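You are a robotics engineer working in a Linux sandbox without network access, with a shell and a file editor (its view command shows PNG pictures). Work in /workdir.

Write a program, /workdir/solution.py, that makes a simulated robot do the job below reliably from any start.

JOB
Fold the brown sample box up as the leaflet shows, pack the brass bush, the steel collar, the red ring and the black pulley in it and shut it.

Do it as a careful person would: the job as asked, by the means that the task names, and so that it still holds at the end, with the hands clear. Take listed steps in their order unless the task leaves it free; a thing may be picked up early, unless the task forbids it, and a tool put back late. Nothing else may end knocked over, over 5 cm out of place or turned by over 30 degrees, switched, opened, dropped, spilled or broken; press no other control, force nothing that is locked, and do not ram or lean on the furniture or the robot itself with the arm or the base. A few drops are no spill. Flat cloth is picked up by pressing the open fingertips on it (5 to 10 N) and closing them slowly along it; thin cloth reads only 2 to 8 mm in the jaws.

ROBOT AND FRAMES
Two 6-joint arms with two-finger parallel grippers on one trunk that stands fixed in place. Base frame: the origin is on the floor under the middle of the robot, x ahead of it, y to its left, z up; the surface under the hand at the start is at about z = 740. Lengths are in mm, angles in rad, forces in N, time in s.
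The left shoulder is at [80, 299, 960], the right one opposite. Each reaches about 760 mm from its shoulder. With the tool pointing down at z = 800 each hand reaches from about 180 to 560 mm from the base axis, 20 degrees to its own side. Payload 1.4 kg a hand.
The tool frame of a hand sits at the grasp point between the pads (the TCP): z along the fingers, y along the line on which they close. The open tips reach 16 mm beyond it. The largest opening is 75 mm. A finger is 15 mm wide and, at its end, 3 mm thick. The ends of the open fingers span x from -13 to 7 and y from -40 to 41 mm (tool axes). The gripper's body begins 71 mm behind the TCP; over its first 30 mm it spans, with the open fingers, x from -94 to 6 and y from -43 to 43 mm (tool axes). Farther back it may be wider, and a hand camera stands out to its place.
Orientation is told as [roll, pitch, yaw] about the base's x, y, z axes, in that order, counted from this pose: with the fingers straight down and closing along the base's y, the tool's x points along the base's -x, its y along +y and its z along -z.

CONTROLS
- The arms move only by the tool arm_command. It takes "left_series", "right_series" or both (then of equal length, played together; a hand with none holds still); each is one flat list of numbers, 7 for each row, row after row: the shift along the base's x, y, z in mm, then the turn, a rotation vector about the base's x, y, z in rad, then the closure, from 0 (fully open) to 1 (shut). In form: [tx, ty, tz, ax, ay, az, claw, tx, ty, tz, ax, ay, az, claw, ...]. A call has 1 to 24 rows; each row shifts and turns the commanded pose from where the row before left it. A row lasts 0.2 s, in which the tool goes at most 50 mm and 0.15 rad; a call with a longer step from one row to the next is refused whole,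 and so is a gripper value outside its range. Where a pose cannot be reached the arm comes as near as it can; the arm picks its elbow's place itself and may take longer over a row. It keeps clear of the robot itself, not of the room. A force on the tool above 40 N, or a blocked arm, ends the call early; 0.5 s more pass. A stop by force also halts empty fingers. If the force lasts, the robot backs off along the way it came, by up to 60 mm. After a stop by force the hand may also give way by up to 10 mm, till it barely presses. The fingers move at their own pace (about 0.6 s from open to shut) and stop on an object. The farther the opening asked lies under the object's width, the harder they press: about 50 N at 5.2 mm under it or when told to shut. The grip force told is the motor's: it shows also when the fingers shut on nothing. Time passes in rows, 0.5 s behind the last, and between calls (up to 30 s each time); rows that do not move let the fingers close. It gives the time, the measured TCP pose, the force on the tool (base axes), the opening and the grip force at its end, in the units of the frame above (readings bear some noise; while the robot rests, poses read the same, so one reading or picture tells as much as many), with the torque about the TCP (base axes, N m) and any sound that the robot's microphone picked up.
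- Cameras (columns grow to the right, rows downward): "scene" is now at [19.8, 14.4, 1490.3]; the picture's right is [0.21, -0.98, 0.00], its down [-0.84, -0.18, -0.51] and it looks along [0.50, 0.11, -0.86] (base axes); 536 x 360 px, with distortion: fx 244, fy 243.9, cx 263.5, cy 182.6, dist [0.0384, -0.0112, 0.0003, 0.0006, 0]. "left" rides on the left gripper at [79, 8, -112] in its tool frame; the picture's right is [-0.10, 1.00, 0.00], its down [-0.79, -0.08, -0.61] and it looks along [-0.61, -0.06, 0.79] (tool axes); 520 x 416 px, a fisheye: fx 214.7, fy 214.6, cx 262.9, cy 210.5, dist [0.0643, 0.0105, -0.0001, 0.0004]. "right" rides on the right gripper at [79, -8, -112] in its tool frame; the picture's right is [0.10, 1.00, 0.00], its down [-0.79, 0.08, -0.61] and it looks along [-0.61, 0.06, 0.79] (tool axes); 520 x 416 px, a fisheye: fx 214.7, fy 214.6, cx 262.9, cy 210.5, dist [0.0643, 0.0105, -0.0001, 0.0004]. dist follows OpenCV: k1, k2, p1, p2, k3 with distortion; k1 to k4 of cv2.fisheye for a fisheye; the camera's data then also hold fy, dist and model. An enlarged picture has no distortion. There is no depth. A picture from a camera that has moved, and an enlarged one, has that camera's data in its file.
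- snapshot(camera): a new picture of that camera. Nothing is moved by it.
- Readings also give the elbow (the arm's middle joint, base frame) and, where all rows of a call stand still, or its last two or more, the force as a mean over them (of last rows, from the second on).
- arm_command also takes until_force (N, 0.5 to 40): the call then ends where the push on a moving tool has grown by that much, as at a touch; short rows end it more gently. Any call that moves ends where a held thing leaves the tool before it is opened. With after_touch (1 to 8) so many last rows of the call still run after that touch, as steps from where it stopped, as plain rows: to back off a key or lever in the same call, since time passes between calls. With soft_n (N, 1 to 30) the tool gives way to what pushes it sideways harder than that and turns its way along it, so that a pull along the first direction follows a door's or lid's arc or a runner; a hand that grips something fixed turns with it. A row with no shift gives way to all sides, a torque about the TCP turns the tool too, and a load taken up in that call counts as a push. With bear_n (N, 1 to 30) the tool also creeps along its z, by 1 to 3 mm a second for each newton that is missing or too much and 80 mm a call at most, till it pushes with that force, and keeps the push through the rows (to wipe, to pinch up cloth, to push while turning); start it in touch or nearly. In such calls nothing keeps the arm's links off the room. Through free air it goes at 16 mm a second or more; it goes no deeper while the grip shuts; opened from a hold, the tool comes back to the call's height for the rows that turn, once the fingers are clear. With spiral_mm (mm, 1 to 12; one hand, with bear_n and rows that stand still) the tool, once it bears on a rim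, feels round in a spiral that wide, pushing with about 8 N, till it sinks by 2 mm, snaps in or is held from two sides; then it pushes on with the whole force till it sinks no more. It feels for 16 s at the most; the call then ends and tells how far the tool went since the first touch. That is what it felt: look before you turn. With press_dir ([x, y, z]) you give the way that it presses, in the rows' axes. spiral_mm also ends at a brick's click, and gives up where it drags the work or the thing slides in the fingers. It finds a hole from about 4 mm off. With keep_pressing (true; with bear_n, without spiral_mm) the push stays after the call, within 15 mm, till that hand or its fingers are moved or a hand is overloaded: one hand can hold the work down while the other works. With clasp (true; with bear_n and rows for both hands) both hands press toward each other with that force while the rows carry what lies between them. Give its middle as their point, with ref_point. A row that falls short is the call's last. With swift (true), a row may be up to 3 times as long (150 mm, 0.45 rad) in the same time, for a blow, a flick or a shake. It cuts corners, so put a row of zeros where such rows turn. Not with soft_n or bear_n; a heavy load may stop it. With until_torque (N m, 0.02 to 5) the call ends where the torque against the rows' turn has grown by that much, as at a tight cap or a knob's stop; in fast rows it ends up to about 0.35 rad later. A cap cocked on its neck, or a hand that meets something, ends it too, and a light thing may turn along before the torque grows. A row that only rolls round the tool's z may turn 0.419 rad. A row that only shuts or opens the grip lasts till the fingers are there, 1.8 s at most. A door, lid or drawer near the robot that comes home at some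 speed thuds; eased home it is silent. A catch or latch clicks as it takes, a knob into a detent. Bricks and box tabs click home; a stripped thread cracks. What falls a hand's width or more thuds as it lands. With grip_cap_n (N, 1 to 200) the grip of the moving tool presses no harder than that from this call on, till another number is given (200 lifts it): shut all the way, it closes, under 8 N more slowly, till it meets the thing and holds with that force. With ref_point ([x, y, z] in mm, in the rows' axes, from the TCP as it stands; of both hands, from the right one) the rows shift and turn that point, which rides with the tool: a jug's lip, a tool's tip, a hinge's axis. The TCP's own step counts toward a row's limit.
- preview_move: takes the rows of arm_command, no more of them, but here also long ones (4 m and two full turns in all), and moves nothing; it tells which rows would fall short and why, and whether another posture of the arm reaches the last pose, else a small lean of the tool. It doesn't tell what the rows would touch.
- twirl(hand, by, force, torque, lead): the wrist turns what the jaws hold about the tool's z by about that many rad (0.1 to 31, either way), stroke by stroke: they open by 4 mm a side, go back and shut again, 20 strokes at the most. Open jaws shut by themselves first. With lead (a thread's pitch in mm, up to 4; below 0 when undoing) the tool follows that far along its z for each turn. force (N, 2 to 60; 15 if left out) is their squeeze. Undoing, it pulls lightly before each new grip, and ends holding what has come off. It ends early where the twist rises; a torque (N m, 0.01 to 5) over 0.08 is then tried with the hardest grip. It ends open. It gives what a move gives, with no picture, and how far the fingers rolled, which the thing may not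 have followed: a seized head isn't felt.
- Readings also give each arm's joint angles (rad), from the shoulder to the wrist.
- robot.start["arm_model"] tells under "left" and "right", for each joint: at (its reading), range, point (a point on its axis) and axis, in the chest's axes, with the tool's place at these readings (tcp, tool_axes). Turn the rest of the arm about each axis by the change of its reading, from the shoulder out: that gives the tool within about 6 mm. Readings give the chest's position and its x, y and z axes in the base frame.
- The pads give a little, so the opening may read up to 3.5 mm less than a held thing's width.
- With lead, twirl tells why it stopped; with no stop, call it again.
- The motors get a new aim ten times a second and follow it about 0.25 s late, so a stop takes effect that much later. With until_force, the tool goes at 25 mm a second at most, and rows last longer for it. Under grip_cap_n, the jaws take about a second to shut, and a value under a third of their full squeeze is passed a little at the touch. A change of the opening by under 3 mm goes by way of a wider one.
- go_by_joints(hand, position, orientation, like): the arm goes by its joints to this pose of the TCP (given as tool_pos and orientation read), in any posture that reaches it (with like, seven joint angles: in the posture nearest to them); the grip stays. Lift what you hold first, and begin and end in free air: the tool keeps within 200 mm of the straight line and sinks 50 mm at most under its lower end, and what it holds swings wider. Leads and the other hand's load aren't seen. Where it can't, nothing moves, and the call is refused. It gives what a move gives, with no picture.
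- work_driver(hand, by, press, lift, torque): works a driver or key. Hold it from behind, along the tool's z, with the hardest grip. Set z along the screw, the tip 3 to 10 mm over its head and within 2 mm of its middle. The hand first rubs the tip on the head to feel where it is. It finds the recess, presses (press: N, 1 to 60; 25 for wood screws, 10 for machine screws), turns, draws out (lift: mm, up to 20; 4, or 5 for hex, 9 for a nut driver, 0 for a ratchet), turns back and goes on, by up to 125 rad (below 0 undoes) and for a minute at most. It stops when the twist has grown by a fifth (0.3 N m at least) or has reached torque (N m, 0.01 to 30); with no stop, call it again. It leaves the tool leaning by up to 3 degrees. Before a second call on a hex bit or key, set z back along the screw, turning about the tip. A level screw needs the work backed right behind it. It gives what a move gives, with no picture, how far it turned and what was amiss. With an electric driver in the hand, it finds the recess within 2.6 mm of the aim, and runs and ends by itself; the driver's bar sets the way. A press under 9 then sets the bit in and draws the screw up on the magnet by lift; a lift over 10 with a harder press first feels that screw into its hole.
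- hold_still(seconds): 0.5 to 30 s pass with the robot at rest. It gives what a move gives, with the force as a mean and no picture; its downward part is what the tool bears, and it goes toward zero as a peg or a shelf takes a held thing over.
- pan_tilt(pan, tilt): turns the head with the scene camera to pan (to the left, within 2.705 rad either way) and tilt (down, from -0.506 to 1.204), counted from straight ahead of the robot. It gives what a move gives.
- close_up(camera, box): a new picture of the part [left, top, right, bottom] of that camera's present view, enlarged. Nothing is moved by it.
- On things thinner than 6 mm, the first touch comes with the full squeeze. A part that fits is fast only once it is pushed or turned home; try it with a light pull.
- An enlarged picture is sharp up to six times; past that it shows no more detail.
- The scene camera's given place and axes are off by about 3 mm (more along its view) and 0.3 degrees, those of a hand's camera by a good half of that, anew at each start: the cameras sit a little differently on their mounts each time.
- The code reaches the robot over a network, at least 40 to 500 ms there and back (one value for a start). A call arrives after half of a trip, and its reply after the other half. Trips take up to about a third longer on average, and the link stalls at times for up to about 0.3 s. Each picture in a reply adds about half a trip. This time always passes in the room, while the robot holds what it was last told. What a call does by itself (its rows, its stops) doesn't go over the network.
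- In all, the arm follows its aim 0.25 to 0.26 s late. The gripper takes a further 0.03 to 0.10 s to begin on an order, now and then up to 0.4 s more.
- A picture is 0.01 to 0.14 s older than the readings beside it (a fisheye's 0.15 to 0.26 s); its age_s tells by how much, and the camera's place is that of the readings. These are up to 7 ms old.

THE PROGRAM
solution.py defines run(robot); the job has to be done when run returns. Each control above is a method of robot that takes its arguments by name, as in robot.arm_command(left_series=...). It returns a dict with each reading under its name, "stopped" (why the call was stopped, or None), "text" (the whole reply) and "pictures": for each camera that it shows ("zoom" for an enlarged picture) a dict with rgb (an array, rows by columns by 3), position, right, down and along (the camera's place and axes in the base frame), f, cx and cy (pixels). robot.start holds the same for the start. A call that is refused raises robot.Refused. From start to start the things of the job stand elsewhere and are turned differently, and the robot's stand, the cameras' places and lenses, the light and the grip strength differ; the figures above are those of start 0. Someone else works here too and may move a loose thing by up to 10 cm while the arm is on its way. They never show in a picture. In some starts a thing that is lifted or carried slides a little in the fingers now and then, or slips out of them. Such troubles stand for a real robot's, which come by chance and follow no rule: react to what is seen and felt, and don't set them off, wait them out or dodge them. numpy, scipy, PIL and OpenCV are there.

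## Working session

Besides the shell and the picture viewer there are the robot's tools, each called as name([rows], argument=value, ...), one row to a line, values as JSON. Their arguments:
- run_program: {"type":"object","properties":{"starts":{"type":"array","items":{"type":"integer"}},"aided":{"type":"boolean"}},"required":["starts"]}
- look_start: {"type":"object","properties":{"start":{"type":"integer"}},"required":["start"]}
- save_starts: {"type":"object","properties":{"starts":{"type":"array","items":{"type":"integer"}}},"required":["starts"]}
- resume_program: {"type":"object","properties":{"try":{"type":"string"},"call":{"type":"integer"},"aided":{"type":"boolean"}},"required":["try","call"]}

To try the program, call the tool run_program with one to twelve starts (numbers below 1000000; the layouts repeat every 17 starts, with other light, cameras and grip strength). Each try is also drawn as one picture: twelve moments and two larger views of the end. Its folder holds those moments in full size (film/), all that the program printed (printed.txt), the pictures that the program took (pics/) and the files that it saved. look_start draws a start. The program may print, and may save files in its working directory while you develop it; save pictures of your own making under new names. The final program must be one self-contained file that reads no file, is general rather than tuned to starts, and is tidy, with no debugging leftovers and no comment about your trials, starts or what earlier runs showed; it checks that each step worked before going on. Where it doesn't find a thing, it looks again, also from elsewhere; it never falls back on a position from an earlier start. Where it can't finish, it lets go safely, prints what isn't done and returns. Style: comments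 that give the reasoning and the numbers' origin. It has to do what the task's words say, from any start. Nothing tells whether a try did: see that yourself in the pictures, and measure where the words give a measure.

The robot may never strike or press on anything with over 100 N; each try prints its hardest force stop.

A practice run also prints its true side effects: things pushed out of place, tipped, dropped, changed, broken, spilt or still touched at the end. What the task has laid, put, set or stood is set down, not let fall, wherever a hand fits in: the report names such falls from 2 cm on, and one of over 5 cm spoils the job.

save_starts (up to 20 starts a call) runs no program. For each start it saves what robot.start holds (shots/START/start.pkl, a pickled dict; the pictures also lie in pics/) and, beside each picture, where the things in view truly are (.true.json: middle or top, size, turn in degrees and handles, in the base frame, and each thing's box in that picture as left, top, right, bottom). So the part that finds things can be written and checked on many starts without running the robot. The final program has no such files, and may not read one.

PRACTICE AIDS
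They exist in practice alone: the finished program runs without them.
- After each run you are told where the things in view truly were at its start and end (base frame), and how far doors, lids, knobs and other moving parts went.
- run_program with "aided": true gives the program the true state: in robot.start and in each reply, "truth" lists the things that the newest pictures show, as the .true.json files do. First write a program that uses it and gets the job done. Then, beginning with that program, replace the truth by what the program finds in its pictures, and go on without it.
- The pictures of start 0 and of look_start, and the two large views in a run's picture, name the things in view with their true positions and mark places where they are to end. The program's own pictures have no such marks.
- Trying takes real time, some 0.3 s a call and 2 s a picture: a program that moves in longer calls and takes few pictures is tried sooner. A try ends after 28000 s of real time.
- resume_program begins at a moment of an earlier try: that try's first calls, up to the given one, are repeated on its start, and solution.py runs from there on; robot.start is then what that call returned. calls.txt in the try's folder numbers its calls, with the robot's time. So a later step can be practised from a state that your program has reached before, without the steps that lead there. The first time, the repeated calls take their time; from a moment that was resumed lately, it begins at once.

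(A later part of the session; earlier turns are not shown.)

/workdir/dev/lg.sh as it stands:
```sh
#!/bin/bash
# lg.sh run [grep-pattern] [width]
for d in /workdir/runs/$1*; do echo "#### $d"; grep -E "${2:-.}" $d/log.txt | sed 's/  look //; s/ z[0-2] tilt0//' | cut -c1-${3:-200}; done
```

```bash
cd /workdir; ls; ls dev; dev/lg.sh 089 'TROUBLE|END|!! [0-9]+ (the|a |there|not)|Error' 200 | head -150
```

```text
dev
pics
runs
shots
solution.py
start0
v
__pycache__
boxm.py
build.py
cal.pkl
cal1.py
cal2.py
cam.py
core.py
core_085.bak
dbg.py
driver.py
dry.py
ed.py
exp018.py
exp021.py
exp023.py
fl.sh
geo.py
head.txt
kin.py
lab.py
last.sh
lg.sh
lid.sh
m.py
mot.py
old_front.py
old_lid.py
old_shut.py
parts.py
parts_085.bak
pv.py
rig.py
shut.py
shut_085.bak
st.py
steps.py
steps_085.bak
t1.py
t10.py
t11.py
t12.py
t13.py
t14.py
t15.py
t16.py
t17.py
t18.py
t19.py
t2.py
t20.py
t21.py
t22.py
t23.py
t24.py
t25.py
t26.py
t27.py
t28.py
t29.py
t3.py
t30.py
t31.py
t4.py
t40.py
t41.py
t42.py
t43.py
t44.py
t45.py
t46.py
t5.py
t6.py
t7.py
t8.py
t9.py
tail.txt
#### /workdir/runs/089_start120
  !! 33 the black pulley is not between the fingers
  !! 46 the black pulley is not between the fingers
  !! 62 the black pulley is not between the fingers
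  !! 75 the black pulley is not between the fingers
  !! 88 the steel collar is not between the fingers
  !! 101 the steel collar is not between the fingers
  !! 114 the black pulley is not between the fingers
  !! 127 the steel collar is not between the fingers
  !! 140 the black pulley is not between the fingers
  !! 142 TROUBLE the parts cannot be cleared out of the way @ sides:192 stand_up:186 bring:173 clear_bench:242
  !! 161 the steel collar is not between the fingers
  !! 195 the steel collar is not between the fingers
  !! 205 the fingers are not astride the steel collar
  !! 212 the steel collar is not where it was
  !! 229 TROUBLE not found: steel collar @ sides:192 stand_up:186 bring:173 clear_bench:241 survey:72
  !! 244 the fingers are not astride the steel collar
  !! 255 the fingers are not astride the steel collar
  !! 266 the fingers are not astride the steel collar
  !! 277 the fingers are not astride the steel collar
  !! 288 the fingers are not astride the steel collar
  !! 299 the fingers are not astride the steel collar
  !! 310 the fingers are not astride the steel collar
  !! 321 the fingers are not astride the steel collar
  !! 332 the fingers are not astride the steel collar
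  !! 343 the fingers are not astride the steel collar
  !! 348 TROUBLE the parts cannot be cleared out of the way @ sides:192 stand_up:186 bring:173 clear_bench:242
END #348 t637 box 423,85,154 (true 422,85,154) 
#### /workdir/runs/089_start124
  !! 69 the fingers are not astride the red ring
  !! 78 the fingers are not astride the red ring
  !! 87 the fingers are not astride the red ring
  !! 96 the fingers are not astride the red ring
  !! 105 the fingers are not astride the red ring
  !! 114 the fingers are not astride the red ring
  !! 123 the fingers are not astride the red ring
  !! 126 TROUBLE the parts cannot be cleared out of the way @ sides:192 stand_up:186 bring:173 clear_bench:242
  !! 142 the fingers are not astride the red ring
  !! 152 the fingers are not astride the red ring
  !! 162 the fingers are not astride the red ring
  !! 172 the fingers are not astride the red ring
  !! 182 the fingers are not astride the red ring
  !! 192 the fingers are not astride the red ring
  !! 202 the fingers are not astride the red ring
  !! 212 the fingers are not astride the red ring
  !! 222 the fingers are not astride the red ring
  !! 232 the fingers are not astride the red ring
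  !! 235 TROUBLE the parts cannot be cleared out of the way @ sides:192 stand_up:186 bring:173 clear_bench:242
  !! 251 the fingers are not astride the red ring
  !! 261 the fingers are not astride the red ring
  !! 271 the fingers are not astride the red ring
  !! 281 the fingers are not astride the red ring
  !! 291 the fingers are not astride the red ring
  !! 301 the fingers are not astride the red ring
  !! 311 the fingers are not astride the red ring
  !! 321 the fingers are not astride the red ring
  !! 331 the fingers are not astride the red ring
  !! 341 the fingers are not astride the red ring
  !! 344 TROUBLE the parts cannot be cleared out of the way @ sides:192 stand_up:186 bring:173 clear_bench:242
END #344 t554 box 454,-157,345 (true 451,-155,346) 
#### /workdir/runs/089_start125
  !! 69 the steel collar is not between the fingers
  !! 142 TROUBLE the left hand does not reach [345. 157. 760.] @ sides:192 stand_up:187 overfold:275 at:272 aim:95
END #694 t1388 box 399,13,175 (true 394,20,176) fr=89(90) to=65(80) in=105(99) ba=91(90) li=87(92) fl=89(88) s+=92(90) fe+=86(90) be+=90(91) w+=89(88) s-=90(90) fe-=86(90) be-=90(91) w-=89(88)
#### /workdir/runs/089_start128
  !! 53 the steel collar is not between the fingers
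  !! 66 the steel collar is not between the fingers
  !! 79 the steel collar is not between the fingers
  !! 92 the steel collar is not between the fingers
  !! 105 the steel collar is not between the fingers
  !! 118 the steel collar is not between the fingers
  !! 130 the steel collar is not between the fingers
  !! 143 the steel collar is not between the fingers
  !! 147 TROUBLE the parts cannot be cleared out of the way @ sides:192 stand_up:186 bring:173 clear_bench:242
  !! 162 the fingers are not astride the steel collar
  !! 173 the fingers are not astride the steel collar
  !! 184 the fingers are not astride the steel collar
  !! 195 the fingers are not astride the steel collar
  !! 211 the steel collar is not between the fingers
  !! 221 the fingers are not astride the steel collar
  !! 232 the fingers are not astride the steel collar
  !! 243 the fingers are not astride the steel collar
  !! 254 the fingers are not astride the steel collar
  !! 265 the fingers are not astride the steel collar
  !! 270 TROUBLE the parts cannot be cleared out of the way @ sides:192 stand_up:186 bring:173 clear_bench:242
  !! 285 the fingers are not astride the steel collar
  !! 296 the fingers are not astride the steel collar
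  !! 307 the fingers are not astride the steel collar
  !! 318 the fingers are not astride the steel collar
  !! 329 the fingers are not astride the steel collar
  !! 340 the fingers are not astride the steel collar
  !! 351 the fingers are not astride the steel collar
  !! 362 the fingers are not astride the steel collar
  !! 373 the fingers are not astride the steel collar
  !! 384 the fingers are not astride the steel collar
  !! 389 TROUBLE the parts cannot be cleared out of the way @ sides:192 stand_up:186 bring:173 clear_bench:242
END #389 t744 box 453,128,177 (true 445,135,178) 
#### /workdir/runs/089_start129
  !! 400 TROUBLE stopped in row 11 (right hand): the held thing left the tool; the commanded pose is now the measured one @ wings:217 stand_up:187 overfold:275 move:141
  !! 1488 TROUBLE a pose was out of reach @ wings:217 stand_up:187 overfold:275 move:141
  !! 1823 TROUBLE a pose was out of reach @ wings:217 stand_up:187 overfold:275 move:141
END #1823 t2264 box 388,132,180 (true 393,134,181) fr=89(90) to=74(81) in=122(98) fl=76(127) s+=89(89) fe+=98(90) be+=75(74) w+=81(80) s-=90(89) fe-=88(90) be-=76(75) w-=80(79)
#### /workdir/runs/089_start130
  !! 53 the fingers are not astride the black pulley
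  !! 68 the black pulley is not between the fingers
  !! 82 the black pulley is not between the fingers
  !! 91 the fingers are not astride the black pulley
  !! 101 the fingers are not astride the black pulley
  !! 111 the fingers are not astride the black pulley
  !! 121 the fingers are not astride the black pulley
  !! 131 the fingers are not astride the black pulley
  !! 134 TROUBLE the parts cannot be cleared out of the way @ sides:192 stand_up:186 bring:173 clear_bench:242
  !! 150 the fingers are not astride the black pulley
  !! 160 the fingers are not astride the black pulley
  !! 170 the fingers are not astride the black pulley
  !! 180 the fingers are not astride the black pulley
  !! 190 the fingers are not astride the black pulley
  !! 200 the fingers are not astride the black pulley
  !! 210 the fingers are not astride the black pulley
  !! 220 the fingers are not astride the black pulley
  !! 230 the fingers are not astride the black pulley
  !! 240 the fingers are not astride the black pulley
  !! 243 TROUBLE the parts cannot be cleared out of the way @ sides:192 stand_up:186 bring:173 clear_bench:242
  !! 259 the fingers are not astride the black pulley
  !! 269 the fingers are not astride the black pulley
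  !! 279 the fingers are not astride the black pulley
  !! 289 the fingers are not astride the black pulley
  !! 299 the fingers are not astride the black pulley
  !! 309 the fingers are not astride the black pulley
  !! 319 the fingers are not astride the black pulley
  !! 329 the fingers are not astride the black pulley
  !! 339 the fingers are not astride the black pulley
  !! 349 the fingers are not astride the black pulley
  !! 352 TROUBLE the parts cannot be cleared out of the way @ sides:192 stand_up:186 bring:173 clear_bench:242
END #352 t499 box 439,-61,21 (true 439,-64,21) 
#### /workdir/runs/089_start131
  !! 12 the fingers are not astride the red ring
  !! 88 the brass bush is not between the fingers
  !! 104 TROUBLE not found: brass bush @ sides:192 stand_up:186 bring:173 clear_bench:241 survey:72
  !! 125 TROUBLE not found: brass bush @ sides:192 stand_up:186 bring:173 clear_bench:229 survey:72
END #765 t1199 box 384,9,179 (true 395,4,178) fr=89(90) to=64(80) in=107(99) ba=90(90) li=86(92) fl=89(88) s+=92(90) fe+=94(90) be+=90(90) w+=88(88) s-=90(89) fe-=96(90) be-=90(90) w-=89(88)
#### /workdir/runs/089_start132
  !! 388 TROUBLE stopped in row 4 (right hand): the held thing left the tool; the commanded pose is now the measured one @ wings:217 stand_up:187 overfold:275 move:141
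END #661 t1072 box 391,14,173 (true 390,12,173) fr=89(90) to=76(80) in=107(99) ba=91(90) li=87(92) fl=89(88) s+=92(90) fe+=85(90) be+=90(90) w+=89(88) s-=90(90) fe-=96(90) be-=90(90) w-=89(88)
#### /workdir/runs/089_start133
  !! 145 TROUBLE the side+ is not flat between the fingers @ sides:192 stand_up:187 overfold:263 take_hold:250
  !! 772 TROUBLE the flap does not go in @ shut:244 tuck_flap:146
  !! 817 TROUBLE the right hand does not reach [484. 169. 804.] @ shut:244 tuck_flap:138 astride:42 aim:95
  !! 830 TROUBLE the left hand does not reach [522. 166. 822.] @ shut:240 lid_over:62 hold_front:11 travel:189 route:175 aim:95
END #830 t1524 box 498,97,161 (true 513,86,159) fr=90(90) to=42(79) in=124(100) ba=49(48) li=42(42) fl=71(70) s+=91(88) fe+=99(90) be+=88(86) w+=75(74) s-=103(88) fe-=95(90) be-=96(86) w-=89(72)
```

```bash
cd /workdir; cat dev/parts.py
```

```text
from steps import *

# ---------------------------------------------------------------- packing

UPRIGHT = 10   # degrees that the hand leans toward its camera when it sets a part into the box
LOW = 38       # mm over the bench at which a carried part clears the others, and would not fall far


class Packer(Folder):
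    def __init__(self, rig):
        super().__init__(rig)
        self.places, self.phantoms = {}, []

    def packed(self, name):
        return name in self.places and self.places[name][2] > TABLE + 1

    def others(self, name):
        return [place for other, place in self.places.items() if other != name]

    def sighting(self, view, name, centre, reach, ruled_out=()):
        """Where a picture shows a part, on the bench or, where `centre` lies on it, on the box's floor;
        and by how much it is surer of that than it has to be."""
        rig, taken = self.rig, [*self.others(name), *ruled_out]
        for hand in HANDS:
            # A hand camera is a black lump of the pulley's size.
            ray = rig.where(hand, np.array([88, 0, -120.]))[0] - view.eye
            if hand != view.camera and ray[2] < 0:
                taken += [view.eye + ray * (z - view.eye[2]) / ray[2] * [1, 1, 0] + Z * (TABLE - view.eye[2])
                          for z in (TABLE - 10, TABLE + 30)]
        place, sure = find_part(view, name, centre, reach, taken)
        rig.say('%s %s %.2f' % (name, view.camera, sure))
        # A part in plain view scores 0.9 or more; the room's own shapes come up to 0.75.
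        return place, sure - 0.78

    def spot_part(self, view, name, centre, reach):
        place, surplus = self.sighting(view, name, centre, reach)
        if surplus > 0:
            self.places[name] = place
        self.rig.note_part(name, place if surplus > 0 else None, view.camera)
        return surplus > 0

    def survey(self, names):
        """Find parts with the hands drawn back; for those that are hidden, look from other places too."""
        rig, best = self.rig, {name: 0 for name in PARTS if name in names or name not in self.places}
        names = list(best)
        for name in names:
            self.places.pop(name, None)
        for x, y, lean in ((340, 300, 40), (290, 320, 0), (340, 180, 40), (340, 400, 30)):
            rig.move({h: rig.route(h, x * X + y * self.own(h) + 920 * Z, leaning(0, lean, 180), opening=75, clear=175)
                      for h in HANDS}, grip_cap_n=200)
            for camera in ('scene', *HANDS):
                view = rig.picture(camera)
                self.box.follow(view)
                centre = (self.edge + 230) * X + (0 if camera == 'scene' else 290 * self.own(camera)) + TABLE * Z
                for name in names:
                    if best[name] < 0.15:
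                        place, surplus = self.sighting(view, name, centre, (240, 620 if camera == 'scene' else 340),
                                                       [place for other, place in self.phantoms if other == name])
                        if surplus > best[name]:
                            self.places[name], best[name] = place, surplus
                            rig.note_part(name, place, camera)
                if min(best.values()) > 0.15:
                    break
            if lean == 0 and self.box.angles['front'] > 80:
                view = self.peer_in()
                for name in names:
                    if name not in self.places:
                        self.spot_part(view, name, self.on_box(0, 0, CARD), (70, 55))
            if all(name in self.places for name in names):
                return
        self.phantoms = []
        raise Trouble('not found: ' + ', '.join(name for name in names if name not in self.places))

    def peer_in(self):
        """A picture from straight over the open box."""
        rig, hand = self.rig, self.lead
        side = self.own(hand)
        rig.travel(hand, self.on_box(0, 0, 75) - 45 * side, leaning(-90 * side[1], 15, 90 * side[1]), opening=75, clear=130)
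        view = rig.picture(hand)
        self.box.follow(view)
        return view

    @staticmethod
    def hand_for(place):
        return 'left' if place[1] > 0 else 'right'

    def crowding(self, name, place, R):
        """By how many mm the open gripper, as a row of balls, would run into the card, the other parts, the
        leaflet at the back of the bench, the robot's plate or the wall beside the bench."""
        y = PARTS[name][0] + 12
        balls = np.array([(0, y, 8, 8), (0, -y, 8, 8), (-12, y + 9, -25, 20), (-12, -y - 9, -25, 20), (-20, 28, -68, 30),
                          (-20, -28, -68, 30), (-70, 0, -75, 32), (84, 0, -112, 26)])
        at, size = place + (balls[:, :3] - TIP) @ R.T, balls[:, 3]
        card = np.concatenate([PANELS[n].face @ A.T + t for n, (A, t) in self.box.frames().items()])
        things = np.array([place + 1000 * Z, *card[card[:, 2] > TABLE + 10]])
        gaps = [cKDTree(things).query(at)[0] - 5, at[:, 0] - 180, at[:, 1] - self.ends[0] + 30,
                np.where(at[:, 2] > TABLE + 45, self.edge + 335 + 0.3 * (at[:, 2] - TABLE) - at[:, 0], 99)]
        gaps += [np.linalg.norm(at - other - 4 * Z, axis=1) - 25 for other in self.others(name)]
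        return (size - np.array(gaps)).clip(0).max(1).sum()

    def approach(self, name, place, leans=(UPRIGHT, 20, 30, 40, 48, 52, -15, -30)):
        """The lean and the tool's axes for a part at a place: as upright, and as straight out from the arm's
        foot, as reach and room allow. Also tells what it lacks in room."""
        hand = self.hand_for(place)
        out = place - self.rig.chains[hand].point[0]
        heading, options = deg(np.arctan2(out[1], out[0])), []
        for lean in leans:
            for swing in (0, 30, -30, 60, -60, 90, -90):
                R = leaning(heading + swing, lean, heading + swing + 180)
                crowding = self.crowding(name, place, R)
                options.append((crowding + abs(lean - UPRIGHT) / 2 + abs(swing) / 30 + 30 * (lean > 40), lean, R, crowding))
        for _, lean, R, crowding in sorted(options, key=lambda option: option[0]):
            # A closer look may put the part farther out; beyond a lean of 52 degrees the camera meets the bench.
            far = place + unit(out * [1, 1, 0]) * min(18, 3 * (52 - lean))
            if self.rig.reaches(hand, [(place, R), (far, R), (far + 60 * Z, R)]) and not (
                    place[0] < 370 and self.rig.meets_body(hand, place - 6 * X, R, TIP)):
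                return lean, R, crowding
        return None, None, np.inf

    def in_the_way(self):
        """Points that the blank passes on its way to the station, and where the hands work at its two ends."""
        blank = np.concatenate([np.r_[p.rim, p.face[::4]] for p in PANELS.values()])
        poses = [self.box.pose + k * self.gap() for k in np.linspace(0, 1, 9)]
        ends = [self.on_box(u, v, 0, self.station) for u in (-45, 0, 45) for v in (-215, 350)]
        return np.concatenate([blank @ turn(Z, pose[2]).T + [*pose[:2], TABLE] for pose in poses] + [ends])

    def handy(self, name, place, busy):
        """Whether a part can wait at this place till it is packed: out of the work, and beyond the raised lid."""
        lean, _, crowding = self.approach(name, place) if abs(place[1]) > 315 else (None, None, 0)
        return lean == UPRIGHT and crowding < 6 and np.linalg.norm(busy - place, axis=1).min() > 58

    def waiting_place(self, name, hand, lean, busy):
        """The nearest handy place on a hand's side of the bench, and the tool's axes for it."""
        side = self.own(hand)
        grid = [x * X + y * side + TABLE * Z for x in np.arange(self.edge + 60, 500, 20) for y in range(345, 540, 15)]
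        for place in sorted(grid, key=lambda place: np.linalg.norm(place[:2] - [380, 350 * side[1]])):
            if (self.ends[0] + 60 < place[1] < self.ends[1] - 60 and np.linalg.norm(busy - place, axis=1).min() > 70
                    and all(np.linalg.norm(other - place) > 85 for other in self.others(name))
                    and self.handy(name, place, busy)):
                _, R, crowding = self.approach(name, place, [lean])
                if crowding < 10:
                    return place, R
        raise Trouble(f'there is no room to set the {name} aside')

    def clearance(self, hand):
        """How high a hand carries its fingertips: over the parts, the walls, or the raised lid."""
        return 55 if self.box.angles['front'] < 80 else 85 if hand == self.lead else 175

    def pick(self, name):
        """Take a part from the bench; returns the hand and its lean."""
        rig, (radius, _, ledge, width) = self.rig, PARTS[name]
        for _ in range(5):
            place = self.places[name]
            hand, (lean, R, _) = self.hand_for(place), self.approach(name, place)
            if self.packed(name) or lean is None:
                raise Trouble(f'the {name} is out of reach')
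            at = TIP + lean / 12 * X
            rig.travel(hand, place + 50 * Z, R, at, min(75, 2 * radius + 24), self.clearance(hand))
            if not self.spot_part(rig.picture(hand), name, place, (130, 130)):
                self.phantoms.append((name, place))
                raise Trouble(f'the {name} is not where it was')
            # The flatter the camera looks, the more a wrong height of the hand puts the part off along its view.
            off = self.places[name] - place
            if np.linalg.norm(off) < 15 + 0.7 * max(0, lean - UPRIGHT):
                break
        else:
            raise Trouble(f'the {name} keeps moving')
        # So the open fingers first touch the bench astride the part, and the camera looks again from there.
        place = place + (off if rig.reaches(hand, [(place + off, R)], 0.02) else off @ R[:, 1] * R[:, 1])
        rig.settle(hand, place + 32 * Z, R, at, tries=1)
        rig.move({hand: [rig.aim(hand, place + 11 * Z, R, at)]}, step=8)
        rig.move({hand: [rig.aim(hand, place, R, at, -3.5 * Z)]}, step=4)
        view, tips = rig.picture(hand), rig.where(hand, at)[0]
        rig.report(hand, name, 'ground %.1f' % (tips[2] - TABLE))
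        if not self.spot_part(view, name, place, (45, 45)) or abs((self.places[name] - tips) @ R[:, 1]) > 12:
            raise Trouble(f'the fingers are not astride the {name}')
        rig.touched(hand, at)
        self.box.correct(view)
        self.spot_part(view, name, self.places[name], (45, 45))
        # Leaning fingers have to reach past its middle, or they would squeeze it out. They close in over the
        # flange, if it has one, and then take it as deep as they can.
        place = self.places[name] + 7 * R[:, 2] * [1, 1, 0]
        rig.settle(hand, place + 11 * Z, R, at, within=2.5)
        rig.grip(hand, width + 6)
        rig.move({hand: [rig.aim(hand, place + ledge * Z, R, at, -1.5 * Z)]}, step=4)
        rig.grip(hand, 0)
        rig.report(hand, name, 'gripped %s' % ((rig.where(hand, at)[0] - place) @ np.c_[R[:, 0] * [1, 1, 0], R[:, 1], Z]))
        if not width - 4 < rig.width(hand) < width + 2:
            raise Trouble(f'the {name} is not between the fingers')
        return hand, lean

    def put(self, hand, name, place, R, lean):
        """Lower the held part till it stands, let go of it and see where it is."""
        rig, at, place = self.rig, TIP + lean / 12 * X, place + PARTS[name][2] * Z
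        if rig.width(hand) < 15:
            raise Trouble(f'the {name} has slipped out')
        rig.settle(hand, place + 28 * Z, R, at, tries=1)
        rig.move({hand: [rig.aim(hand, place + 11 * Z, R, at)]}, step=8)
        rig.move({hand: [rig.aim(hand, place, R, at, -4 * Z)]}, step=4)
        rig.report(hand, name, 'set %.1f' % (rig.where(hand, at)[0] - place)[2])
        opening = rig.width(hand) + 12
        rig.push(hand, [rig.aim(hand, place, R, at, -1 * Z), rig.aim(hand, place, R, at, opening=opening)], step=8)
        rig.move({hand: [rig.aim(hand, place + 25 * Z, R, at), rig.aim(hand, place + 70 * Z, R, at)] }, step=15)
        self.places[name] = place - PARTS[name][2] * Z
        rig.wait(0.5)
        if not self.spot_part(rig.picture(hand), name, self.places[name], (30, 30)):
            raise Trouble(f'the {name} is not where it was put')

    def set_aside(self, name, hand, lean, busy):
        place, R = self.waiting_place(name, hand, lean, busy)
        self.rig.travel(hand, place + 36 * Z, R, clear=LOW if self.box.angles['front'] < 80 else 85)
        self.put(hand, name, place, R, lean)

    def recover(self):
        """After a mishap with a part: set down whatever is held, open the hands and draw them up."""
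        rig = self.rig
        for hand in HANDS:
            point, R = rig.where(hand)
            if rig.opening[hand] < 5 and rig.width(hand) > 15:
                with suppress(Trouble):
                    rig.move({hand: [rig.aim(hand, point * [1, 1, 0] + TABLE * Z, R, force=-2 * Z)]}, step=5, until_force=12)
                rig.grip(hand, min(75, rig.width(hand) + 12))
            point = rig.where(hand)[0]
            if point[2] < TABLE + 60 and rig.width(hand) > 15:
                rig.push(hand, [rig.aim(hand, point - 60 * R[:, 2], R)], step=15)

    def clear_bench(self):
        """Move the parts that lie in the blank's way, or too far out to be packed in one go, to handy places."""
        self.survey(PARTS)
        for _ in range(10):
            busy = self.in_the_way()
            awkward = [name for name, place in self.places.items() if not self.handy(name, place, busy)]
            if not awkward:
                return
            name = min(awkward, key=lambda name: self.places[name][0])
            try:
                self.set_aside(name, *self.pick(name), busy)
            except Trouble as trouble:
                self.rig.say(trouble)
                self.recover()
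                self.survey([name])
        raise Trouble('the parts cannot be cleared out of the way')

    def berth(self, name, hand):
        """The free place on the box's floor, in the hand's own row if it can be, that leaves the most room."""
        row = -31 if hand == self.lead else 31
        spots = [(u, v) for v in (row, -row) for u in (33, -33)] + [(u, v) for u in range(-44, 45, 11) for v in (-40, 0, 40)]
        for room in (58, 50, 0):
            for u, v in spots:
                if all(np.linalg.norm(other - self.on_box(u, v, CARD)) > room for other in self.others(name)):
                    return u, v

    def stow(self, name, hand):
        rig, (u, v) = self.rig, self.berth(name, hand)

        def tool():
            yaw = deg(self.box.pose[2]) % 180 - 180 * (deg(self.box.pose[2]) % 180 > 90) - 90 * self.own(hand)[1]
            return leaning(yaw, UPRIGHT, yaw + 180)

        if hand == self.rear:
            rig.travel(hand, self.on_box(u, 170, 175), tool(), clear=175)
        elif (rig.where(hand)[0] - self.on_box(0, -200, 0)) @ self.own(hand) > 0:
            rig.travel(hand, self.on_box(u, -165, LOW), tool(), clear=LOW)
        rig.travel(hand, self.on_box(u, v, 85), tool(), clear=85)
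        rig.look(hand)
        rig.settle(hand, self.on_box(u, v, 65), tool(), tries=1)
        self.put(hand, name, self.on_box(u, v, CARD), tool(), UPRIGHT)

    def pack(self):
        rig = self.rig
        if len(self.places) < len(PARTS):
            self.survey([])
        for _ in range(16):
            loose = [name for name in PARTS if not self.packed(name)]
            if not loose:
                return
            name = min(loose, key=lambda name: (self.hand_for(self.places[name]) == self.rear, self.places[name][0]))
            try:
                hand, lean = self.pick(name)
                if lean == UPRIGHT:
                    self.stow(name, hand)
                    self.withdraw(hand)
                else:
                    self.set_aside(name, hand, lean, self.on_box(0, 0, 0)[None])
            except Trouble as trouble:
                rig.say(trouble)
                self.recover()
                self.survey([name])
        raise Trouble('not packed: ' + ', '.join(loose))

    def withdraw(self, hand):
        rig = self.rig
        if hand == self.rear:
            rig.move({hand: [rig.aim(hand, self.on_box(0, 170, 175), rig.where(hand)[1])]})
        else:
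            self.park(hand)
```

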